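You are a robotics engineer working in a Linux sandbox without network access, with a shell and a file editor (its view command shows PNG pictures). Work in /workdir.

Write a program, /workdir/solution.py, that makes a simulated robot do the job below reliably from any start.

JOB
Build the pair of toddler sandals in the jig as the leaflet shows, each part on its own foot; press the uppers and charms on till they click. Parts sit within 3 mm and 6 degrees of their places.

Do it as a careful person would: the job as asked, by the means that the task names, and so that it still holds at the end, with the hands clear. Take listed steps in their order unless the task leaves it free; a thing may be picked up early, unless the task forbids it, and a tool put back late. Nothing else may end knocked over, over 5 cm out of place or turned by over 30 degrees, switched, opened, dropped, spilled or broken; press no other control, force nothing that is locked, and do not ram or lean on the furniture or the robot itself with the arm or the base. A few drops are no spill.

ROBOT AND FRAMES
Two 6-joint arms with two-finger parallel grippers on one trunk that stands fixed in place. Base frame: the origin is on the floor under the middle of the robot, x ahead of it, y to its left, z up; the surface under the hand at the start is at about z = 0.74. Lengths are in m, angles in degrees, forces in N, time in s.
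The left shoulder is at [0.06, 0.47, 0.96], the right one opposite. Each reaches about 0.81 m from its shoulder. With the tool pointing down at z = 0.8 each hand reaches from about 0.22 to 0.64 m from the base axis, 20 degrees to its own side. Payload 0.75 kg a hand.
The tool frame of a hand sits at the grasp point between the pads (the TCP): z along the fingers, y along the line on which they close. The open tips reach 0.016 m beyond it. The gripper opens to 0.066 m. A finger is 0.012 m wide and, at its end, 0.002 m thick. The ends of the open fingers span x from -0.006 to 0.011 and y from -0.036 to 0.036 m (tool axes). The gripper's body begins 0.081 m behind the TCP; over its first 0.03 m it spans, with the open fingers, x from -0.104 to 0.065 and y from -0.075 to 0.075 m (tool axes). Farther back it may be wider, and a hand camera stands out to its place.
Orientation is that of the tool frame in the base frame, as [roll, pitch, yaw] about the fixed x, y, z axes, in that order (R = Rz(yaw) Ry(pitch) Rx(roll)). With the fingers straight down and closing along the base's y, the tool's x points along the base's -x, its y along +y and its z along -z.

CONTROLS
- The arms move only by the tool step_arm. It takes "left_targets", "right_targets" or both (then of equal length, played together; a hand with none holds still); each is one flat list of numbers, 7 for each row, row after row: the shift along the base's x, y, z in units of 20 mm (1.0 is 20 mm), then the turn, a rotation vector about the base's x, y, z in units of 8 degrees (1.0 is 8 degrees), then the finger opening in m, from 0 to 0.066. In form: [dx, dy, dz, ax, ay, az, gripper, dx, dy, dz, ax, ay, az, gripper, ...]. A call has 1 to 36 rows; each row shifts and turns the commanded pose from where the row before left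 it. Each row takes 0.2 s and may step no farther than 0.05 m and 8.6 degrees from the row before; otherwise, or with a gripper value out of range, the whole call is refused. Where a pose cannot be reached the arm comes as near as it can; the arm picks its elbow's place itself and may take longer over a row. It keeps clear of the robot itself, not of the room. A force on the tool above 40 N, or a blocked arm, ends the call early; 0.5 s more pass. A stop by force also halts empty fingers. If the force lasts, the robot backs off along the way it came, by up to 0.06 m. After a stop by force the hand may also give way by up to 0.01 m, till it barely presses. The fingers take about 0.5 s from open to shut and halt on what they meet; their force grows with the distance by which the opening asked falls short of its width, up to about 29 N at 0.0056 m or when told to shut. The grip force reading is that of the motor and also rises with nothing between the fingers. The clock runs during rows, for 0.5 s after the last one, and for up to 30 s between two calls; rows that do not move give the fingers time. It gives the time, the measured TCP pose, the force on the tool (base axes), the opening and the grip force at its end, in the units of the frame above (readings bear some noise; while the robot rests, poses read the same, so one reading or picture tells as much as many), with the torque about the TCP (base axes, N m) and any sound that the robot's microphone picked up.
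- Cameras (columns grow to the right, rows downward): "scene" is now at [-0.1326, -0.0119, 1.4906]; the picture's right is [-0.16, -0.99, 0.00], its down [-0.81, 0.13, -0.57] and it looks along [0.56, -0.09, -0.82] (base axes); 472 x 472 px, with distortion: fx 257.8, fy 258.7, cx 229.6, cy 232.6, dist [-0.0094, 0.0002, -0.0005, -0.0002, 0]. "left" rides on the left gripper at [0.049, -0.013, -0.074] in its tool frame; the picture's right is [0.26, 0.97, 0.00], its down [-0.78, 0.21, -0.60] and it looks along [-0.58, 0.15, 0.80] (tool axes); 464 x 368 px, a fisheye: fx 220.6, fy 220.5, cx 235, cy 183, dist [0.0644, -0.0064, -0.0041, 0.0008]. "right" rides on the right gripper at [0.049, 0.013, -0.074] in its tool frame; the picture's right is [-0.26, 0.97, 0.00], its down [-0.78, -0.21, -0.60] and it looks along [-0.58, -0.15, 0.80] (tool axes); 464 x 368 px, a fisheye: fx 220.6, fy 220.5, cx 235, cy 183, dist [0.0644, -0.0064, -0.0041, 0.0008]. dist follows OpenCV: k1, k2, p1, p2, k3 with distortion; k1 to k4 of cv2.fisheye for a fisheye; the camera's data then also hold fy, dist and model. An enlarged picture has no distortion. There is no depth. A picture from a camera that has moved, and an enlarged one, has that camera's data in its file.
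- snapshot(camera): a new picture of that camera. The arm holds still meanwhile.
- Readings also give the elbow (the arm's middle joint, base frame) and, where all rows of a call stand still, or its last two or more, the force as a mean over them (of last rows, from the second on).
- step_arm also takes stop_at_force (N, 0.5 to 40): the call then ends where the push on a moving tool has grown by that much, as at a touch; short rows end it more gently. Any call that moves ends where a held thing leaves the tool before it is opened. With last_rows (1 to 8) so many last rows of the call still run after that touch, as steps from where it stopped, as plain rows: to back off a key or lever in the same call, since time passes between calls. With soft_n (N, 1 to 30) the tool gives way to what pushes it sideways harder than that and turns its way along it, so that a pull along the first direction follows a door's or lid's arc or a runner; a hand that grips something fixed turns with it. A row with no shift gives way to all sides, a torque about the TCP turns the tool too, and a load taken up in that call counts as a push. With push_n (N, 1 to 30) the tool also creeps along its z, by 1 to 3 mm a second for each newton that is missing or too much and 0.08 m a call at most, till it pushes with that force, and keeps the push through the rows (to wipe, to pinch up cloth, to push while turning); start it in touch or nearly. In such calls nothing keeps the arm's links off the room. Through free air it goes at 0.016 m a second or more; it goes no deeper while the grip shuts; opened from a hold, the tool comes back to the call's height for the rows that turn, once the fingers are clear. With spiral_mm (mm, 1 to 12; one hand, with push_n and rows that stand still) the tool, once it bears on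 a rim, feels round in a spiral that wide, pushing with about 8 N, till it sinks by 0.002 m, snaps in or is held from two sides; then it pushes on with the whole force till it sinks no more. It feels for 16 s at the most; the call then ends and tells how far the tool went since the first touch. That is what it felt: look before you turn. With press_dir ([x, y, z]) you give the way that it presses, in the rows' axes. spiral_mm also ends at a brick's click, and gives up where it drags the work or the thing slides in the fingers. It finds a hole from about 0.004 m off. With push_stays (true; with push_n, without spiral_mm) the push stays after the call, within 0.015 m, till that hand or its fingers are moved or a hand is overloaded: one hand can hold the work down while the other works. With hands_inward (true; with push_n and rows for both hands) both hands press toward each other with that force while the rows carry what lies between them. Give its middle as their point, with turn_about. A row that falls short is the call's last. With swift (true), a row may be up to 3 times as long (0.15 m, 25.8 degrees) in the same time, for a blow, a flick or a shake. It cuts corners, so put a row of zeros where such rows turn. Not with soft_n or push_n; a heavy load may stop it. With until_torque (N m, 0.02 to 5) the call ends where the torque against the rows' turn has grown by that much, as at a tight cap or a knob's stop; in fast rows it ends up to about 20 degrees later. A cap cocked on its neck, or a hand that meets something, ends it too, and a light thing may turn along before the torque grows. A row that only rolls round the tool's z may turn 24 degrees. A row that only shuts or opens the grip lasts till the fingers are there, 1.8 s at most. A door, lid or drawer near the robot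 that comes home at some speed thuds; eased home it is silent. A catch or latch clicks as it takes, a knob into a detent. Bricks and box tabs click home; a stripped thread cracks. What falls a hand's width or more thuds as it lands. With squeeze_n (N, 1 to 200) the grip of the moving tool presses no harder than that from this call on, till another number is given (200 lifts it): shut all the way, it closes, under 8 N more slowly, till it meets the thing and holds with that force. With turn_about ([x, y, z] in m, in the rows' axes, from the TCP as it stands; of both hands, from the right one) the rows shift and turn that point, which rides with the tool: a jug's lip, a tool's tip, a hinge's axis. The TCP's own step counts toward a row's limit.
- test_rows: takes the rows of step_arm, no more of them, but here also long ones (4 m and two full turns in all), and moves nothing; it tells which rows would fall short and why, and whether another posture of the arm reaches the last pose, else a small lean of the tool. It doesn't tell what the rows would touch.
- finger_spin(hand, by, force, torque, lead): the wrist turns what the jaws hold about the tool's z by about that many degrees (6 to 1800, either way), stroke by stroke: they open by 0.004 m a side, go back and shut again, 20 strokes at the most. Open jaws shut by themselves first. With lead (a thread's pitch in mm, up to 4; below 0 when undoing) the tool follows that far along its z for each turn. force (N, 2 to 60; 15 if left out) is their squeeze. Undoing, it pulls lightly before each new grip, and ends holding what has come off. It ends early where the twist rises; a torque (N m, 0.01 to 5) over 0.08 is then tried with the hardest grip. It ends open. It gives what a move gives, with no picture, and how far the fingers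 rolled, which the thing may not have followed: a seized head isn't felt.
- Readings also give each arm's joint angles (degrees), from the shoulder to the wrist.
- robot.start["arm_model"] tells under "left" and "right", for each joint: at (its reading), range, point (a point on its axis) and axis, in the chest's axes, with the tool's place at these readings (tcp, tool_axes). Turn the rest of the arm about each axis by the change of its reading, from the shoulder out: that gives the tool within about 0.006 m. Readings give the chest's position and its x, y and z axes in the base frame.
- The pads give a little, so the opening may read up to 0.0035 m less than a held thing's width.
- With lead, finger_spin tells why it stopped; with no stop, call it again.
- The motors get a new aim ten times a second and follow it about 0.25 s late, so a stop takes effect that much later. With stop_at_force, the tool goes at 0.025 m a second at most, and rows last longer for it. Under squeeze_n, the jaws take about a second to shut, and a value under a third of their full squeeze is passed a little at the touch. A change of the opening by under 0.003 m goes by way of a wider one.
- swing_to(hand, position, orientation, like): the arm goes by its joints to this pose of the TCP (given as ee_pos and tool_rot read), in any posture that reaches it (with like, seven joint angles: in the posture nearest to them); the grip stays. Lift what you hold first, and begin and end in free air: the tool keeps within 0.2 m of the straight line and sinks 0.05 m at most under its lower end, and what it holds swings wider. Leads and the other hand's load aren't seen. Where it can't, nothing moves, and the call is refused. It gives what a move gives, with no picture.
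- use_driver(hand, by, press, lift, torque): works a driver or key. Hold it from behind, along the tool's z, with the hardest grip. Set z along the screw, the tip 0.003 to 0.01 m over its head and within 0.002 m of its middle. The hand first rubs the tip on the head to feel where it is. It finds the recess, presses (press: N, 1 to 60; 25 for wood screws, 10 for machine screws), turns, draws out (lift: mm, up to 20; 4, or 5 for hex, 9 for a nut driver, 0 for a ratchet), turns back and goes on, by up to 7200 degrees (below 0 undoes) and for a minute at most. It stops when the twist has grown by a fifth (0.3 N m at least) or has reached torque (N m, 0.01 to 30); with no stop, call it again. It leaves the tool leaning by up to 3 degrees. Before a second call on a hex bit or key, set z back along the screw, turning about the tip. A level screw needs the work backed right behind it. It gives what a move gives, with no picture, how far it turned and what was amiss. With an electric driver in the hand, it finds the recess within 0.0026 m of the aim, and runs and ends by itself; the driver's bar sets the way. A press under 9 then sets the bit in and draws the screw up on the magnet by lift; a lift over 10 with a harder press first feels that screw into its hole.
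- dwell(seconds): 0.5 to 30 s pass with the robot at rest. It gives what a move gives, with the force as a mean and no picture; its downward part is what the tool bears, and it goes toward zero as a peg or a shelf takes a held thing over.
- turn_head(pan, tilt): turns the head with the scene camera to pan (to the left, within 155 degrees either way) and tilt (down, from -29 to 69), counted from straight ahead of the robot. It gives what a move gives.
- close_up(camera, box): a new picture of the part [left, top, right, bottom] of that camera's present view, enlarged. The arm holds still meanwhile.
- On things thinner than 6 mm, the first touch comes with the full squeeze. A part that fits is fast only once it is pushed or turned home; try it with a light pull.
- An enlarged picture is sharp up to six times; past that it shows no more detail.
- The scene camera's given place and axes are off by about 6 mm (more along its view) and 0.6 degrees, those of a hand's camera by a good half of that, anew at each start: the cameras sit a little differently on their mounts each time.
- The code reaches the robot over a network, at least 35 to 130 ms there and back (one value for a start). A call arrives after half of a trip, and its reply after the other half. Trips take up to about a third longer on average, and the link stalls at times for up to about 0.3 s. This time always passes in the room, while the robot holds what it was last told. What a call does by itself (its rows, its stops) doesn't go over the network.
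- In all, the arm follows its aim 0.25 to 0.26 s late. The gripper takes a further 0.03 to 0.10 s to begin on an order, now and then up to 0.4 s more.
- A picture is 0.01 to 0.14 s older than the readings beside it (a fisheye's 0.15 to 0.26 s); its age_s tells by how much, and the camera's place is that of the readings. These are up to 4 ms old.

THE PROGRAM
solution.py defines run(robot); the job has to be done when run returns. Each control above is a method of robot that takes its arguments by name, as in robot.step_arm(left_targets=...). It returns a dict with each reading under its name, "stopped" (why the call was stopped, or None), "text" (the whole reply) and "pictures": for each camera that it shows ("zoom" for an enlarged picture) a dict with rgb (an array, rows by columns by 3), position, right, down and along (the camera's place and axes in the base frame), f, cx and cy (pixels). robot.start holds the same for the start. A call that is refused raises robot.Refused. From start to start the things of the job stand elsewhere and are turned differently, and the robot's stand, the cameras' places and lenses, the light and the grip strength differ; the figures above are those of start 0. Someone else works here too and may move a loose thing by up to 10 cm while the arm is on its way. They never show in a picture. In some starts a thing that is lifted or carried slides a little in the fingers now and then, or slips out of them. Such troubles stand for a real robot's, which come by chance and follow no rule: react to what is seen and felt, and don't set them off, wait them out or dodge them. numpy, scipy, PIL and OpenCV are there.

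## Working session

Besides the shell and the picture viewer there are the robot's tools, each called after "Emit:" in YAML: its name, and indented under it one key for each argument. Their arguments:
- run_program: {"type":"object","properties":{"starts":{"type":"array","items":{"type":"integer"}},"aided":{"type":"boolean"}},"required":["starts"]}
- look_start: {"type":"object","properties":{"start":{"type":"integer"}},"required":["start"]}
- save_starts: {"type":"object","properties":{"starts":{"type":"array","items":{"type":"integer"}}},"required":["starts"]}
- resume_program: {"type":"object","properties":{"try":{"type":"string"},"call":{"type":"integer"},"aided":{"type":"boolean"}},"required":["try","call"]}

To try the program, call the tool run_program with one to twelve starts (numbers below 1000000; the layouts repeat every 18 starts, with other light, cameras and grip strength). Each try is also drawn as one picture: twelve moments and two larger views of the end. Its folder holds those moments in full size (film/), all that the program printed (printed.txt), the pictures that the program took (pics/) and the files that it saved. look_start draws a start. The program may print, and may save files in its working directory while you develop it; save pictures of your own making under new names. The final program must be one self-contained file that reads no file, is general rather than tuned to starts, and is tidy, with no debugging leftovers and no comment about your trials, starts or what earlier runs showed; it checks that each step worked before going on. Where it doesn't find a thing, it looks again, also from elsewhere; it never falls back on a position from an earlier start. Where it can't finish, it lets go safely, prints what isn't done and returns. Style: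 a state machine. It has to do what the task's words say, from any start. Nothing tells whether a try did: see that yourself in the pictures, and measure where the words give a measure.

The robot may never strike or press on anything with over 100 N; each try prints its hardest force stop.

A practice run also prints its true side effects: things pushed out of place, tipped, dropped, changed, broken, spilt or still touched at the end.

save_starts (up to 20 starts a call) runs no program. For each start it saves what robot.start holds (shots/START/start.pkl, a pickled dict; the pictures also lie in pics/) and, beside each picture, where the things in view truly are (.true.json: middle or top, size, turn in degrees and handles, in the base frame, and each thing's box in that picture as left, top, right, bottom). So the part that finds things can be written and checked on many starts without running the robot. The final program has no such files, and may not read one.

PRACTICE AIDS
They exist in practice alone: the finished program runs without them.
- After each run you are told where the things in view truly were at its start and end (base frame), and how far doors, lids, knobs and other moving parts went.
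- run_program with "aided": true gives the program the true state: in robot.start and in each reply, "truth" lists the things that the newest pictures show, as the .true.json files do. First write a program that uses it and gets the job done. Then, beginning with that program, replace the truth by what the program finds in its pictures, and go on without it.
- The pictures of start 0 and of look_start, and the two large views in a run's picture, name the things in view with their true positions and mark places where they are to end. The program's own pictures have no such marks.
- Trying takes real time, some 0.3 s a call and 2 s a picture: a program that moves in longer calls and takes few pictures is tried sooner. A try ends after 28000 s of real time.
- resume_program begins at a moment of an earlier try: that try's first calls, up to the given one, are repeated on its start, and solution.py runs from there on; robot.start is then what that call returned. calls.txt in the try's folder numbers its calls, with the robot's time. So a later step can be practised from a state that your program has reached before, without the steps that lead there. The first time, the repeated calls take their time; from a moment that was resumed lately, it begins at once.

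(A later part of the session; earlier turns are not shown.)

```bash
cd /workdir; cat src/50_kinematics.py src/60_bench.py src/70_arm.py
```

```text
# ---------------------------------------------------------------- kinematics
# Joint angles are in degrees: waist, shoulder, elbow, forearm roll, wrist pitch, wrist roll.

SIDES = {'left': 1, 'right': -1}
UPPER_ARM, FOREARM, HAND, CRANK = 0.30594, 0.300, 0.1998, 11.31
SHOULDER = np.array([0.06, 0.47, 0.96])


def tool_at(side, q):
    waist = turn('z', -side * q[0])
    forearm = waist @ turn('y', q[1] + q[2])
    R = forearm @ turn('z', -side * q[3]) @ turn('y', q[4]) @ turn('z', -side * q[5])
    upper_arm = waist @ turn('y', q[1] + CRANK)
    return pose(SHOULDER * (1, side, 1) + UPPER_ARM * upper_arm[:, 2] + FOREARM * forearm[:, 2] + HAND * R[:, 2], R)


def joints_at(side, T):
    """Joint angles for one tool pose or an array of them; not a number where a pose is out of reach."""
    R = T[..., :3, :3]
    x, y, z = np.moveaxis(T[..., :3, 3] - HAND * R[..., 2] - SHOULDER * (1, side, 1), -1, 0)
    cosine = (x * x + y * y + z * z - UPPER_ARM ** 2 - FOREARM ** 2) / (2 * UPPER_ARM * FOREARM)
    bend = np.arccos(np.where(np.abs(cosine) <= 1, cosine, np.nan))
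    waist = np.arctan2(y, x)
    lean = np.arctan2(np.hypot(x, y), z) - np.arctan2(FOREARM * np.sin(bend), UPPER_ARM + FOREARM * np.cos(bend))
    cw, sw, cp, sp = (f(a)[..., None] for a in (waist, lean + bend) for f in (np.cos, np.sin))
    ahead, across = cw * R[..., 0, :] + sw * R[..., 1, :], cw * R[..., 1, :] - sw * R[..., 0, :]
    under, along = cp * ahead - sp * R[..., 2, :], sp * ahead + cp * R[..., 2, :]
    q = [-side * waist, lean, bend, -side * np.arctan2(across[..., 2], under[..., 2]),
         np.arccos(np.clip(along[..., 2], -1, 1)), -side * np.arctan2(along[..., 1], -along[..., 0])]
    return np.degrees(np.stack(q, -1)) + (0, -CRANK, CRANK, 0, 0, 0)


def levers(q):
    """The pull of gravity on each joint, about 1 at its greatest."""
    s1, s2, s3, s4 = np.sin(np.radians([q[1] + CRANK, q[1] + q[2], q[3], q[4]]))
    c2, c3, c4 = np.cos(np.radians([q[1] + q[2], q[3], q[4]]))
    elbow = 0.88 * s2 + 0.12 * (s2 * c4 + c2 * s4 * c3)
    return np.array([0, 0.62 * s1 + 0.38 * elbow, elbow, -s2 * s4 * s3, s2 * c4 * c3 + c2 * s4, 0])


def jacobian(side, q):
    """Shift (m) and turn (rad) of the tool, in the base's axes, for a degree of each joint."""
    T = tool_at(side, q)
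    columns = []
    for step in np.eye(6) * 0.01:
        moved = tool_at(side, q + step)
        columns.append(np.r_[moved[:3, 3] - T[:3, 3], untwist(moved @ inverse(T))[3:]] / 0.01)
    return np.array(columns).T


# ---------------------------------------------------------------- the bench and what lies on it

# the leaflet's steps in their order, and its charms: the foot and the upper that each one goes on
STEPS = ('outsole', 'midsole', 'ball cushion', 'heel cushion', 'footbed', 'toe cap', 'heel cup', 'strap')
CHARM_PLACES = {'clover': ('L', 'toe cap'), 'star': ('L', 'strap'), 'flower': ('R', 'toe cap'), 'heart': ('R', 'strap')}
SEARCH_ORDER = (('grey', ('jig',)), ('navy', ('toe cap', 'heel cup')), ('orange', ('strap',)), ('teal', ('footbed',)),
                ('cyan', UPPERS), ('brown', ('outsole',)), ('white', ('midsole',)), ('yellow', ('ball cushion', 'star')),
                ('purple', ('heel cushion',)), ('green', ('clover',)), ('pink', ('flower',)), ('red', ('heart',)))


class Part:
    """A thing of the job. T is its pose in the room, or None while that is not known."""

    def __init__(self, kind, foot):
        self.kind, self.foot = kind, foot
        self.shape = (kind, foot if foot in feet_of(kind) else 'L')
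        self.mesh = mesh_for(*self.shape)
        self.name = kind if kind == 'jig' else {'L': 'left ', 'R': 'right '}[foot] + kind
        self.T, self.state = None, 'loose'
        self.seen, self.support = 0, 0.0
        self.examined, self.tries = False, 0

    def middle(self):
        return apply(self.T, self.mesh.middle)

    def doubt(self, in_focus):
        """How far a new picture may correct its pose."""
        if self.kind == 'jig':
            return None
        yaw = np.degrees(1 / (self.mesh.radius / MM))
        if self.state == 'placed':
            return flat_doubt(self.T, 1.5, 2 * yaw, 1.5, yaw) if in_focus else flat_doubt(self.T, 0.4, 0.4 * yaw)
        return flat_doubt(self.T, 3, 3 * yaw) if in_focus else flat_doubt(self.T, 1, yaw)


class Bench:
    """The table as the scene camera shows it."""

    def __init__(self, robot):
        self.robot = robot
        self.jig = Part('jig', 'L')
        self.parts = [Part(kind, foot) for kind in STEPS for foot in 'LR']
        self.parts += [Part(kind, foot) for kind, (foot, _) in CHARM_PLACES.items()]
        self.table = self.leaflet = None

    def part(self, kind, foot):
        return next(p for p in self.parts if (p.kind, p.foot) == (kind, foot))

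    def known(self):
        return [p for p in [self.jig] + self.parts if p.T is not None and p.state != 'held']

    def furniture(self):
        """Outlines and heights of the robot's own stand and of the leaflet."""
        blocks = [(np.array([(-0.1, -1), (0.18, -1), (0.18, 1), (-0.1, 1)]), 0.83)]
        blocks += [(oval((SHOULDER[0], SHOULDER[1] * side), 0.11), 1.05) for side in SIDES.values()]
        if self.leaflet is not None:
            a, b = self.leaflet
            along = (a - b) / np.linalg.norm(a - b)
            back = np.array([along[1], -along[0]])
            a, b = a + 0.012 * along - 0.008 * back, b - 0.012 * along - 0.008 * back
            blocks.append((np.array([a, b, b + 0.17 * back, a + 0.17 * back]), TABLE + 0.33))
        return blocks

    def seat(self, part):
        """Where a part belongs, given where the things that bear it are."""
        if part.kind in CHARMS:
            upper = self.part(CHARM_PLACES[part.kind][1], part.foot)
            return upper.T @ pose(UP * S[upper.kind + ' stud'][2] * MM)
        mirror = np.array([1 if part.foot == 'L' else -1, 1, 1]) * MM
        if part.kind == 'outsole':
            _, _, thick, foot_x, foot_y, _ = S['jig']
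            return self.jig.T @ pose(mirror * (-foot_x, foot_y, thick))
        xy = {'ball cushion': S['ball hole'], 'heel cushion': S['heel hole'], 'toe cap': S['toe cap stud'],
              'strap': S['strap stud'], 'heel cup': pegs()[2].mean(0)}.get(part.kind, (0, 0))
        sole = 'footbed' if part.kind in UPPERS else 'outsole' if part.kind == 'midsole' else 'midsole'
        return self.part(sole, part.foot).T @ pose(mirror * (*xy[:2], 0 if part.kind in CUSHIONS else THICK))

    def seats(self, part):
        """All poses at which a part may be let go over its seat. A cushion falls the rest of the way into its hole."""
        fall = 5.4 * MM if part.kind in CUSHIONS else 0
        return np.array([self.seat(part) @ flat(0, 0, fall, yaw) for yaw in range(0, 360, KINDS[part.kind][1])])

    def seat_near(self, part, T):
        return min((self.seat(part) @ flat(0, 0, 0, yaw) for yaw in range(0, 360, KINDS[part.kind][1])), key=lambda seat: gap(seat, T)[1])

    def overview(self, pan, tilt):
        """Turns the head and finds the table and the leaflet."""
        self.robot.turn_head(pan=pan, tilt=tilt)
        self.view = Picture(self.robot.snapshot(camera='scene')['pictures']['scene'])
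        self.eye, self.view.mount = self.view.stated, np.eye(4)
        self.table, self.leaflet = find_furniture(self.view, self.eye)

    def zoom(self, point, half):
        """An enlarged picture of what lies within `half` of a point."""
        side = half * self.view.sharpness(self.eye, point)
        centre = np.clip(self.view.where(self.eye, point), side, self.view.size - side)
        reply = self.robot.close_up(camera='scene', box=np.r_[centre - side, centre + side].tolist())
        picture = Picture(reply['pictures']['zoom'], self.view.gain)
        picture.mount = inverse(self.view.stated) @ picture.stated
        return picture

    def on_table(self, picture):
        """The pixels that show the table's top or what lies on it, without the leaflet."""
        pixels = np.mgrid[:picture.size[1], :picture.size[0]][::-1].transpose(1, 2, 0)
        xy = picture.ground(self.eye, pixels[::4, ::4], TABLE + 0.005)[..., :2]
        inside = depth_inside(self.table, xy) > 0.008
        if self.leaflet is not None:
            inside &= depth_inside(np.r_[self.leaflet, self.leaflet[::-1] * 2 - self.eye[:2, 3]], xy) < -0.015
        return cv2.resize(inside.astype(np.uint8), tuple(picture.size), interpolation=cv2.INTER_NEAREST) > 0

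    def tiles(self):
        along = np.linspace(self.table[:, 1].min() + 0.17, self.table[:, 1].max() - 0.17, 4)
        return [(self.table[:, 0].mean() - 0.06, y, TABLE) for y in along]

    def search(self, wanted, spots):
        """Looks for some parts round some spots of the table; gives the pictures in which it found them."""
        for part in wanted:
            part.T, part.examined = None, False
        tiles = [self.zoom(np.array(spot), 0.26) for spot in spots]
        bodies = [Body(p.mesh, p.T, mute=True) for p in self.known()]
        free = [self.on_table(tile) & ~outline_mask(tile, self.eye, bodies, 2) for tile in tiles]
        sightings, pictures = [], []
        for colour, kinds in SEARCH_ORDER:
            parts = [p for p in wanted if p.kind in kinds]
            shapes = list(dict.fromkeys(p.shape for p in parts))
            for tile, spot, unexplained in zip(tiles, spots, free):
                mask = tile.colour_map(COLOUR[colour]) > 0.5
                for _ in range(6):
                    if sum(any(seen[s].score > 0.75 for s in shapes if s in seen) for seen in sightings) >= len(parts):
                        break
                    radius = min(p.mesh.radius for p in parts)
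                    scale = radius * tile.sharpness(self.eye, spot)
                    found = blobs(mask & unexplained, 0.12 * scale ** 2)
                    if not found:
                        break
                    mask &= cv2.circle(np.ones(mask.shape, np.uint8), tuple(map(int, found[0])), int(scale / 2), 0, -1) > 0
                    point = tile.ground(self.eye, found[0], TABLE + parts[0].mesh.middle[2])
                    picture = self.zoom(point, max(0.15, 1.5 * radius))
                    matches = self.matches(picture, shapes, point, 0.01 + 0.7 * radius, bodies)
                    if matches:
                        best = max(matches.values(), key=lambda body: body.score)
                        bodies.append(Body(best.mesh, best.T, mute=True))
                        sightings.append(matches)
                        pictures.append(picture)
                        for other, pixels in zip(tiles, free):
                            pixels &= ~outline_mask(other, self.eye, [best], 3)
        scores = np.array([[seen[p.shape].score if p.shape in seen else 0 for seen in sightings] for p in wanted])
        for i, j in zip(*linear_sum_assignment(scores, maximize=True)):
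            if scores[i, j]:
                wanted[i].T = sightings[j][wanted[i].shape].T
        self.sightings = sightings  #LOG
        return pictures

    def matches(self, picture, shapes, point, span, bodies):
        """Those of some shapes that fit the picture near a point, other than where something known lies."""
        near = [b for b in bodies if np.linalg.norm(b.middle() - point) < b.mesh.radius + 2 * span + 0.06]
        found = {shape: identify(picture, self.eye, *shape, point[:2], span, near) for shape in shapes}
        return {shape: body for shape, body in found.items() if body and body.score > 0.5
                and all(np.linalg.norm(body.middle() - b.middle()) > 0.4 * min(b.mesh.radius, body.mesh.radius) for b in near)}

    def calibrate(self, pictures, reaches):
        """Sets the scene camera so that the parts, whose sizes are known, all lie on the table."""
        parts = self.known()
        poses = [flat(*p.T[:2, 3], TABLE, yaw_of(p.T)) for p in parts]
        bodies = [Body(p.mesh, T, flat_doubt(T, 20, 3)) for p, T in zip(parts, poses)]
        self.eye, _ = fit(pictures, self.eye, spread(4, 6, 0.6, 0.6), bodies, reaches, spacing=6)
        for part, body in zip(parts, bodies):
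            part.T = body.T
        self.table, self.leaflet = find_furniture(self.view, self.eye)
        return bodies

    def survey(self):
        self.overview(0, 52)
        pictures = self.search([self.jig], self.tiles()[1:3])
        self.calibrate(pictures, (12, 8, 5, 3, 2.5))
        pictures = self.search(self.parts, self.tiles())
        self.calibrate(pictures[::2], (4, 3, 2.5, 2.5))
        return pictures


# ---------------------------------------------------------------- one arm

WIDEST = 0.066
SAG = np.array([0, 1.6, 0.64, 0.5, 0.45, 0])  # degrees by which gravity pulls each joint off its command
FRICTION = np.array([0.33, 0.42, 0.37, 0.1, 0.07, 0.15])  # degrees by which each joint trails its command
SHOULDER_FRICTION = 0.38  # what the shoulder's load adds to that
STIFFNESS = np.array([200, 270, 230, 60, 120, 25])  # N m to the radian
# what the readings don't tell: the joints' zeros, the arm's stand, the tool's seat and an error that varies with posture
DRIFT = spread(0.9, 0.9, 0.25, 0.25)
UNKNOWNS = np.r_[np.full(6, 1.2), spread(6, 3, 0.15, 0.15), spread(1, 1, 0.3, 0.3), DRIFT]


def read_pose(reply, hand):
    return pose(reply[hand + '_ee_pos'], Rotation.from_euler('xyz', reply[hand + '_tool_rot'], degrees=True).as_matrix())


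def blend(A, B, share):
    step = Rotation.from_matrix(A[:3, :3].T @ B[:3, :3]).as_rotvec()
    return pose(A[:3, 3] + share * (B[:3, 3] - A[:3, 3]), A[:3, :3] @ cv2.Rodrigues(share * step)[0])


def gap(A, B):
    """Distance (m) and angle (degrees) between two poses."""
    d = untwist(inverse(A) @ B)
    return np.linalg.norm(d[:3]), np.degrees(np.linalg.norm(d[3:]))


class Mishap(Exception):
    """A move ended early: the hand met something or lost its load."""


class Arm:
    """Moves a hand to true poses. Each picture of its camera teaches it how far its readings are off."""

    def __init__(self, robot, hand):
        self.robot, self.hand, self.side = robot, hand, SIDES[hand]
        self.clicks = 0
        self.take(robot.start)
        self.opening = WIDEST
        self.command = read_pose(robot.start, hand)
        self.gain = None
        self.stated_mount = inverse(self.command) @ Picture(robot.start['pictures'][hand]).stated
        self.mount = pose((0.0485, -0.0129 * self.side, -0.074), turn('z', 90 - 14.85 * self.side) @ turn('x', -36.65))
        self.errors, self.covariance, self.looked_at = np.zeros(24), np.diag(UNKNOWNS ** 2), self.q
        self.lag = np.zeros(6)
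        self.held, self.hold, self.hold_doubt, self.parked = None, None, None, False

    def take(self, reply):
        self.reply = reply
        self.q = joints_at(self.side, read_pose(reply, self.hand))
        self.width = reply[self.hand + '_width']
        self.force = np.array(reply[self.hand + '_wrist_force'])
        self.clicks += 'click' in reply.get('text', '')
        return reply

    # -- where the tool truly is

    def _memory(self, q):
        return np.exp(-np.sum(((q - self.looked_at) / 35) ** 2))

    def true_at(self, q, errors=None):
        e = self.errors if errors is None else errors
        return twist(e[6:12]) @ tool_at(self.side, q + e[:6]) @ twist(e[12:18] + self._memory(q) * e[18:])

    def tool(self):
        return self.true_at(self.q)

    def joints_for(self, T):
        """The readings at which the tool is truly at T."""
        e = self.errors
        q = self.looked_at
        for _ in range(3):
            q = joints_at(self.side, inverse(twist(e[6:12])) @ T @ inverse(twist(e[12:18] + self._memory(q) * e[18:]))) - e[:6]
        return q

    def expect(self):
        """Carries the estimate over to the present posture; gives the tool's pose, its slopes and its covariance."""
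        keep = np.r_[np.ones(18), np.full(6, self._memory(self.q))]
        self.errors, self.looked_at = self.errors * keep, self.q
        self.covariance = self.covariance * np.outer(keep, keep)
        self.covariance[18:, 18:] += np.diag(DRIFT ** 2) * (1.1 - keep[-1] ** 2)
        T = self.tool()
        slopes = np.array([untwist(inverse(T) @ self.true_at(self.q, self.errors + 1e-5 * d)) / 1e-5 for d in np.eye(24)]).T
        return T, slopes, slopes @ self.covariance @ slopes.T

    def learn(self, expected, seen, covariance):
        T, slopes, before = expected
        gain = self.covariance @ slopes.T @ np.linalg.inv(before)
        self.errors = self.errors + gain @ untwist(inverse(T) @ seen)
        self.covariance = self.covariance - gain @ (before - covariance) @ gain.T
        self.errors[18:] += untwist(inverse(self.tool()) @ seen)

    # -- its camera

    def snapshot(self):
        time.sleep(0.5)  # a picture is older than the readings
        data = self.robot.snapshot(camera=self.hand)['pictures'][self.hand]
        if self.gain is None:
            self.gain = wood_gain(data['rgb'])
        picture = Picture(data, self.gain)
        picture.mount = self.mount
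        self.q = joints_at(self.side, picture.stated @ inverse(self.stated_mount))
        MOVES.append(dict(hand=self.hand, late=self.q))  #LOG
        return picture

    def zoom(self, view, eye, point, half):
        """An enlarged picture of what lies within `half` of a point, taken where `view` was."""
        side = min(half * view.sharpness(eye, point), view.size[1] / 2 - 1)
        centre = np.clip(view.where(eye, point), side, view.size - side)
        reply = self.robot.close_up(camera=self.hand, box=np.r_[centre - side, centre + side].tolist())
        picture = Picture(reply['pictures']['zoom'], view.gain)
        picture.mount = self.mount @ inverse(view.stated) @ picture.stated
        return picture

    def fingers(self):
        return Body(fingers_mesh(self.width), np.eye(4), carried=True, mute=True)

    def calibrate(self):
        """Finds how the camera sits on the hand, from the fingers at two openings."""
        camera, doubt = self.mount, np.diag(spread(3, 3, 0.3, 0.3) ** 2)
        for opening in (WIDEST, 0.012):
            self.grip(opening)
            picture = self.snapshot()
            picture.mount = np.eye(4)
            fingers = Body(fingers_mesh(self.width), np.eye(4))
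            camera, doubt = fit([picture], camera, doubt, [fingers], (16, 10, 6, 4, 2.5), spacing=3)
            print('calibrate', self.hand, self.width, fingers.support, untwist(inverse(self.mount) @ camera) * [1e3, 1e3, 1e3, 57.3, 57.3, 57.3])  #LOG
        self.mount = camera

    # -- moving

    def swing(self, T):
        """Goes to a pose by the robot's own means, which also sets the command to a known value."""
        angles = Rotation.from_matrix(T[:3, :3]).as_euler('xyz', degrees=True)
        self.take(self.robot.swing_to(hand=self.hand, position=T[:3, 3].tolist(), orientation=angles.tolist(),
                                      like=np.insert(joints_at(self.side, T), 2, 0).tolist()))
        self.command = T

    def send(self, commands, swift=False, **options):
        """Steps the command through some poses."""
        rows, scale = [], 3 if swift else 1
        for T in commands:
            distance, angle = gap(self.command, T)
            n = int(max(distance / 0.048, angle / 8.3) / scale) + 1
            spin = np.degrees(Rotation.from_matrix(T[:3, :3] @ self.command[:3, :3].T).as_rotvec())
            rows += [np.r_[(T[:3, 3] - self.command[:3, 3]) / 0.02 / n, spin / 8 / n, self.opening]] * n
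            self.command = T
        if swift:
            options['swift'] = True
        for first in range(0, len(rows), 36):
            self.take(self.robot.step_arm(**{self.hand + '_targets': np.ravel(rows[first:first + 36]).tolist()}, **options))
            if self.reply['stopped']:
                self.command = tool_at(self.side, self.command_for(self.q, 0))
                raise Mishap(self.reply['stopped'])

    def command_for(self, q, way):
        """The command that brings the joints to q when they get there in the given directions."""
        pull = levers(q)
        friction = FRICTION + SHOULDER_FRICTION * np.abs(pull) * (np.arange(6) == 1)
        return q - SAG * pull + way * friction + self.lag

    def follow(self, path, swift=False):
        """Goes through some sets of joint readings."""
        ways = np.clip(np.diff([self.q, *path], axis=0) / 0.03, -1, 1)
        start = self.q  #LOG
        commands = [tool_at(self.side, self.command_for(q, way)) for q, way in zip(path, ways)]
        self.send(commands + commands[-1:], swift)
        MOVES.append(dict(hand=self.hand, start=start, path=np.array(path), ways=ways, end=self.q, force=self.force, lag=self.lag, t=self.reply['time']))  #LOG

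    def line(self, T, step=0.012):
        """Takes the tool straight to a pose, slowing down at the end."""
        start = self.tool()
        distance, angle = gap(start, T)
        n = int(max(distance / step, angle / 6)) + 2
        shares = np.linspace(0, 1, n + 1)[1:]
        self.follow([self.joints_for(blend(start, T, s)) for s in (shares + np.sin(shares * np.pi / 2)) / 2])

    def miss(self, T):
        """How far the tool is off a pose; height counts half, and a degree counts as a millimetre."""
        tool = self.tool()
        return np.linalg.norm(np.r_[(T - tool)[:3, 3] * (1, 1, 0.5), gap(T, tool)[1] * MM])

    def settle(self, T, tolerance, step=0.012):
        """Goes to a pose in free air, and corrects what the joints' friction leaves of the way."""
        self.line(T, step)
        misses = [self.miss(T) / MM]  #LOG
        for _ in range(4):
            if self.miss(T) < tolerance:
                break
            self.lag = np.clip(self.lag + 0.4 * (self.joints_for(T) - self.q), -0.25, 0.25)
            self.line(T)
            misses.append(self.miss(T) / MM)  #LOG
        print('      settle', np.array(misses))  #LOG

    def bearing(self, q, force, way=None):
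        """The command at which the tool bears straight down with about this force on what it touches at the readings q."""
        torque = np.degrees(jacobian(self.side, q)[2]) * -force
        way = np.clip(torque, -1, 1) if way is None else way
        return tool_at(self.side, self.command_for(q, way) + np.degrees(torque / STIFFNESS))

    def press(self, q, force):
        T = self.bearing(q, force)
        self.send([blend(self.command, T, 0.5), T, T])

    def wipe(self, pull, force):
        """Draws the tool level along what it touches."""
        start = self.tool()
        path = [self.joints_for(shifted(start, share * pull)) for share in np.linspace(0, 1, int(np.linalg.norm(pull) / 0.006) + 2)]
        self.send([self.bearing(q, force, np.clip((q - before) / 0.03, -1, 1)) for before, q in zip(path, path[1:])])

    def grip(self, opening):
        self.opening = float(np.clip(opening, 0, WIDEST))
        self.send([self.command])
```

```bash
cd /workdir; cat src/80_plan.py
```

```text
# ---------------------------------------------------------------- room for the hand

def box_points(x, y, z, spacing):
    """Points (m) on the faces of a box given in mm."""
    grid = np.stack(np.meshgrid(*[np.linspace(a, b, int((b - a) / spacing) + 2) for a, b in (x, y, z)], indexing='ij'), -1)
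    outer = np.ones(grid.shape[:3], bool)
    outer[1:-1, 1:-1, 1:-1] = False
    return grid[outer] * MM


# the gripper's rail, camera, bracket and wrist in the tool's axes
HAND_BODY = np.concatenate([box_points((-24, 22), (-75, 75), (-111, -80), 10), box_points((20, 66), (-32, 32), (-100, -60), 10),
                            box_points((-104, -24), (-30, 30), (-150, -106), 10), box_points((-35, 35), (-35, 35), (-235, -111), 20)])


def finger_points():
    """Points on the edges of one shut finger, closest at its tip."""
    sections = finger_sections(0)[0]
    back = np.r_[0:14:1.5, 14:40:2.5, 40:97:5]
    rings = np.array([[np.interp(back, sections[0, 0, 2] - sections[:, 0, 2], sections[:, k, i]) for i in range(3)] for k in range(4)])
    return np.concatenate([subdivide(corners, 6) for corners in rings.transpose(2, 0, 1)]) * MM


FINGER = finger_points()


def fingers_at(opening):
    one = FINGER + (0, opening / 2, 0)
    return np.r_[one, one * (1, -1, 1)]


class Terrain:
    """The height of everything round the table, in cells of a millimetre, also grown by some margins."""

    CORNER, CELLS = np.array([-0.1, -1.0]), (1200, 2000)
    MARGINS = (1, 2, 3, 5)

    def __init__(self, bench, without=None):
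        height = np.full(self.CELLS, TABLE, np.float32)
        for part in bench.known():
            if part is not without:
                points = apply(part.T, part.mesh.cloud(0.7 * MM)[0])
                np.maximum.at(height, self.cells(points), points[:, 2])
        for outline, top in bench.furniture():
            cv2.fillConvexPoly(height, np.array(self.cells(outline)[::-1], np.int32).T.copy(), top)
        self.height = {r: cv2.dilate(height, cv2.getStructuringElement(cv2.MORPH_ELLIPSE, (2 * r + 1,) * 2)) for r in self.MARGINS}
        self.height[12] = cv2.dilate(height, np.ones((21, 21), np.uint8))

    def cells(self, points):
        index = np.clip(((points[..., :2] - self.CORNER) / MM).astype(int), 0, np.subtract(self.CELLS, 1))
        return index[..., 0], index[..., 1]

    def headroom(self, points, margin):
        return (points[..., 2] - self.height[margin][self.cells(points)]).min(-1)

    def finger_room(self, tool, opening):
        """The margin (mm) that the fingers keep at a pose and on their way straight down to it."""
        points = apply(tool, fingers_at(opening))
        return max([0] + [r for r in self.MARGINS if self.headroom(points, r) > 0.3 * MM])

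    def body_room(self, side, tool):
        """How far the gripper's body and the forearm stay above things."""
        q = joints_at(side, tool)
        elbow = SHOULDER * (1, side, 1) + UPPER_ARM * (turn('z', -side * q[0]) @ turn('y', q[1] + CRANK))[:, 2]
        axis = np.linspace(tool[:3, 3] - HAND * tool[:3, 2], elbow, 12)[:-3]
        forearm = (axis[:, None] + ring(oval((0, 0), 0.04, n=8), -0.035)).reshape(-1, 3)
        return self.headroom(np.r_[apply(tool, HAND_BODY), forearm], 12)


# ---------------------------------------------------------------- grasps

LEANS = (-30, -15, 0, 12, 22, 30, 36, 42)  # of the tool about its closing line; above zero the camera gets overhead
LOWEST = np.array([-168, -90, 27, -150, 14, -170])
HIGHEST = np.array([168, 67, 150, 150, 118, 170])


def pinch(middle, angle, lean, tip):
    """The tool's pose with its fingertips either side of a point, closing in some direction, their ends at a height."""
    R = turn('z', angle - 90) @ turn('y', 180 + lean)
    points = FINGER @ R.T
    points = points[points[:, 2] < points[:, 2].min() + 0.004]
    touch = points.mean(0) - R[:, 1] * (points.mean(0) @ R[:, 1])
    return pose((middle[0] - touch[0], middle[1] - touch[1], tip - points[:, 2].min()), R)


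class Grasp:
    """The tool's pose in a part's axes, and the part's width between the fingers."""

    def __init__(self, T, width, cost=0.0):
        self.T, self.width, self.cost = T, width, cost

    def fouls(self, mesh):
        """Tells whether the fingers would meet the part anywhere but near their tips."""
        x, y, z = (apply(inverse(self.T), mesh.cloud(1.5 * MM)[0]) / MM).T
        sections = np.reshape(S['finger'], (-1, 5))[::-1]
        back, front, inner, outer = (np.interp(z, sections[:, 0], column) for column in sections.T[1:])
        out = np.abs(y) - self.width / MM / 2
        return ((z < 16.5) & (x > back - 1) & (x < front + 1) & (out > inner + 0.8 - np.clip(4 - z, 0, 15) / 10) & (out < outer + 6)).any()


def span(mesh, through, angle, low, high):
    """The middle and the width of what two fingertips meet of a mesh along a line, between two heights."""
    points = mesh.cloud(0.7 * MM)[0]
    R = turn('z', angle)[:2, :2]
    along, aside = ((points[:, :2] - through) @ R).T
    along = along[(np.abs(aside) < 0.005) & (points[:, 2] > low) & (points[:, 2] < high)]
    return through + R[:, 0] * (along.max() + along.min()) / 2, along.max() - along.min()


def grip_lines(kind):
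    """Lines along which the fingers may close: a point (mm), a direction, the tips' height (mm) and a cost."""
    if kind in SOLES:
        return [(-2, -19, 2, 1.5, 0), (-2, -13, 0, 1.5, 0.4), (-2, -27, 2, 1.5, 0.4), (-2, -37, 2, 1.5, 2), (-2, -58, 0, 1.5, 4)]
    if kind in CUSHIONS:
        return [(0, 0, angle, 3.8, 0) for angle in range(0, 180, 15)]
    if kind == 'heel cup':
        return [(0, -2, 0, 6, 0)]
    if kind in UPPERS:
        by_stud = [(0, 0, angle, S[kind + ' stud'][2] + 0.8, STUD_COST) for angle in range(0, 180, 15)]
        return [(0, -6, 3, 2, 0) if kind == 'toe cap' else (0, 0, -4, 2, 0)] + by_stud
    # a charm lies stillest between the fingers where it is narrowest
    mesh = mesh_for(kind, 'L')
    middle = mesh.middle[:2] * (kind == 'heart')
    angles = np.arange(0, 180, 6)
    widths = np.array([span(mesh, middle, angle, 0, 1)[1] for angle in angles])
    return [(*(middle / MM), angle, 1.5, 1.5 * (width - widths.min()) / MM) for angle, width in zip(angles, widths)]


STUD_COST = 3


@lru_cache(maxsize=None)
def grasps_for(kind, foot):
    mesh, mirror = mesh_for(kind, foot), 1 if foot == 'L' else -1
    grasps, leans = [], (22, 28, 34) if kind in CUSHIONS else LEANS
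    for x, y, angle, tip, cost in grip_lines(kind):
        middle, width = span(mesh, np.array([x * mirror, y]) * MM, angle * mirror, tip * MM, (tip + 6) * MM)
        grasps += [Grasp(pinch(middle, angle * mirror + about, lean, tip * MM), width, cost + ((lean - 24) / 22) ** 2)
                   for about in (0, 180) for lean in leans]
    return [grasp for grasp in grasps if grasp.width < WIDEST - 0.004 and not grasp.fouls(mesh)]


def strain(side, tools):
    """The cost of the arm's posture at some poses and just above them; infinite where it can't get there."""
    cost = 0
    for rise in (0, 0.06):
        raised = tools.copy()
        raised[..., 2, 3] += rise
        q = joints_at(side, raised)
        room = np.minimum(q - LOWEST, HIGHEST - q)
        cost = cost + np.where((room > 0).all(-1), (np.clip(1 - room / (15, 15, 25, 60, 20, 15), 0, 1) ** 2).sum(-1), np.inf)
    return cost


class Leg:
    """One carrying of a part: by which arm, in which grasp, with which openings and to where."""

    def __init__(self, arm, grasp, wide, ajar, goal, final):
        self.arm, self.grasp, self.wide, self.ajar, self.goal, self.final = arm, grasp, wide, ajar, goal, final


def clearance_cost(terrain, side, tool, width, slack):
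    """The cost of a tight fit of the hand at a pose, and the best opening there."""
    body = terrain.body_room(side, tool)
    if not body > 0.006:
        return np.inf, 0
    options = [(min(terrain.finger_room(tool, opening), (opening - width) / 2 / MM + slack), opening)
               for opening in np.minimum(width + np.array([5, 7, 10]) * MM, WIDEST)]
    room, opening = max(options)
    return (np.inf if room < 1 else 4 / room ** 2) + max(0, 1 - body / 0.025) * 2, opening


def resting_places(bench, terrain, part):
    """Poses on free table at which a part can be set down on its way."""
    grid = np.mgrid[0.25:0.62:0.015, -0.54:0.55:0.015].reshape(2, -1).T
    hull = cv2.convexHull(np.float32(part.mesh.vertices[:, :2]))[:, 0]
    outline = ring(cv2.approxPolyDP(hull, 0.001, True)[:, 0], 0) - part.mesh.middle * (1, 1, 0)
    outline = np.concatenate([subdivide(outline, 3) * k for k in (1, 0.6, 0.2)]) + UP * (TABLE + 0.001)
    places = []
    for yaw in np.arange(0, KINDS[part.kind][1], 20 if part.mesh.radius > 0.03 else 45):
        R = turn('z', yaw)
        points = outline @ R.T + ring(grid, 0)[:, None]
        free = grid[(terrain.headroom(points, 12) > 0) & (depth_inside(bench.table, points[..., :2]).min(1) > 0.02)]
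        _, first = np.unique(np.round(free / np.where(np.abs(free[:, 1:]) < 0.25, 0.04, 0.1)), axis=0, return_index=True)
        places += [lying(part.mesh, xy, R) for xy in free[first]]
    return np.array(places).reshape(-1, 4, 4)


class Route:
    """The cheapest way to bring a part to one of some poses, with rests on the table where one grasp won't do.

    Holds are pairs of an arm and a grasp. Room for the hand is checked only where a cheap route needs it."""

    REST = 6

    def __init__(self, bench, arms, part, held=None):
        """`held` is the hold in which the part is already, if it is in a hand."""
        self.bench, self.part = bench, part
        self.holds = [(arm, grasp) for arm in arms for grasp in grasps_for(*part.shape)] + [held] * bool(held)
        self.terrain = Terrain(bench, without=part)
        self.places = np.concatenate([[part.T], bench.seats(part)])
        self.ends = len(self.places)
        self.cost, self.openings, self.screened = self.price(self.places), {}, set()
        if held:
            self.cost[:-1, 0], self.cost[-1, 0] = np.inf, 0
            self.openings[len(self.holds) - 1, 0] = WIDEST

    def price(self, places):
        tools = np.array([grasp.T for _, grasp in self.holds])[:, None]
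        sides = np.array([arm.side for arm, _ in self.holds])
        cost = np.zeros((len(tools), len(places)), np.float32)
        for chunk in np.array_split(np.arange(len(tools)), 1 + cost.size // 50000):
            for side in np.unique(sides[chunk]):
                rows = chunk[sides[chunk] == side]
                cost[rows] = strain(side, places @ tools[rows])
        return cost + np.float32([[grasp.cost / 2 + 0.5] for _, grasp in self.holds])

    def check(self, hold, place):
        arm, grasp = self.holds[hold]
        if hold not in self.screened and place >= self.ends:
            self.screened.add(hold)
            points = apply(grasp.T, HAND_BODY[::7]) @ self.places[self.ends:, :3, :3].transpose(0, 2, 1) + self.places[self.ends:, None, :3, 3]
            self.cost[hold, self.ends:][self.terrain.headroom(points, 12) < 0.006] = np.inf
        extra, self.openings[hold, place] = clearance_cost(self.terrain, arm.side, self.places[place] @ grasp.T, grasp.width,
                                                           2 if 0 < place < self.ends else 0)
        self.cost[hold, place] += extra - 0.5

    def cheapest(self, most_rests):
        """The cost of the best route as far as it is known, and its steps as pairs of a hold and a place."""
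        cost, ends = self.cost, self.ends
        to_go, onward = [cost[:, 1:ends].min(1)], []
        for _ in range(most_rests):
            onward.append(cost[:, ends:] + to_go[-1][:, None])
            to_go.append((cost[:, ends:] + onward[-1].min(0)).min(1) + self.REST)
        totals = np.array(to_go) + cost[:, 0]
        rests, hold = np.unravel_index(totals.argmin(), totals.shape)
        steps = [(hold, 0)]
        for ahead in onward[:rests][::-1]:
            place = (cost[hold, ends:] + ahead.min(0)).argmin()
            steps += [(hold, ends + place), (ahead[:, place].argmin(), ends + place)]
            hold = steps[-1][0]
        return totals.min(), steps + [(hold, 1 + cost[hold, 1:ends].argmin())]

    def settle(self, most_rests):
        for attempt in range(400):
            total, steps = self.cheapest(most_rests)
            if not np.isfinite(total):
                break
            for step in steps:
                if step not in self.openings:
                    self.check(*step)
            checked = sum(self.cost[step] for step in steps) + self.REST * (len(steps) // 2 - 1)
            if checked < total + 0.02 * attempt + 0.01:
                return checked, steps
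        return np.inf, None

    def first_leg(self):
        for step in zip(*np.nonzero(np.isfinite(self.cost))):
            if step[1] == 0 and step not in self.openings:
                self.check(*step)
        best = self.settle(0)
        if best[0] > self.REST + 2:
            rests = resting_places(self.bench, self.terrain, self.part)
            self.places, self.cost = np.concatenate([self.places, rests]), np.c_[self.cost, self.price(rests)]
            for most_rests in (1, 2) if len(rests) else ():
                if best[0] > self.REST * most_rests + 2:
                    best = min(best, self.settle(most_rests), key=lambda route: route[0])
        total, steps = best
        if steps is None:
            return None
        (hold, _), (_, place) = steps[:2]
        leg = Leg(*self.holds[hold], self.openings[steps[0]], self.openings[steps[1]], self.places[place], place < self.ends)
        leg.total, leg.route = total, [(self.holds[h][0].hand, round(np.degrees(np.arcsin(self.holds[h][1].T[2, 0]))), round(float(self.cost[h, p]), 1), np.round(self.places[p][:2, 3], 2).tolist(), round(self.holds[h][1].width / MM)) for h, p in steps]  #LOG
        return leg


def plan_drag(bench, arms, part):
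    """For a sole that no grasp reaches: an arm, the pose of its shut fingers on the sole, and a pull that brings it nearer."""
    terrain, others = Terrain(bench), Terrain(bench, without=part)
    outline = apply(part.T, part.mesh.cloud(8 * MM)[0]) * (1, 1, 0) + UP * (TABLE + MM)
    spots = [(y, apply(part.T, np.array([0, y, THICK]) * MM)) for y in (62, 6, -10, -30, -72)]
    tools = np.array([pinch(spot, angle, lean, spot[2]) for _, spot in spots for angle in range(0, 360, 20) for lean in LEANS])
    off_middle = np.repeat([abs(y) / 60 for y, _ in spots], len(tools) // len(spots))
    options = []
    for arm in arms:
        inward = (SHOULDER * (1, arm.side, 1) - part.middle()) * (1, 1, 0)
        for veer in range(-60, 61, 20):
            for length in (0.04, 0.07, 0.1):
                pull = turn('z', veer) @ inward * length / np.linalg.norm(inward)
                swept = np.concatenate([outline + share * pull for share in (0.3, 0.6, 1)])
                if others.headroom(swept, 12) > 0 and depth_inside(bench.table, swept[:, :2]).min() > 0.01:
                    cost = strain(arm.side, tools) + strain(arm.side, pose(pull) @ tools) + off_middle - 40 * length * np.cos(np.radians(veer))
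                    options += [(c, arm, tool, pull) for c, tool in zip(cost, tools) if np.isfinite(c)]
    for _, arm, tool, pull in sorted(options, key=lambda option: option[0]):
        if (terrain.headroom(apply(tool, fingers_at(0)), 3) > -MM
                and all(terrain.body_room(arm.side, shifted(tool, share * pull)) > 0.008 for share in (0, 0.3, 0.6, 1))):
            return arm, tool, pull
    return None
```

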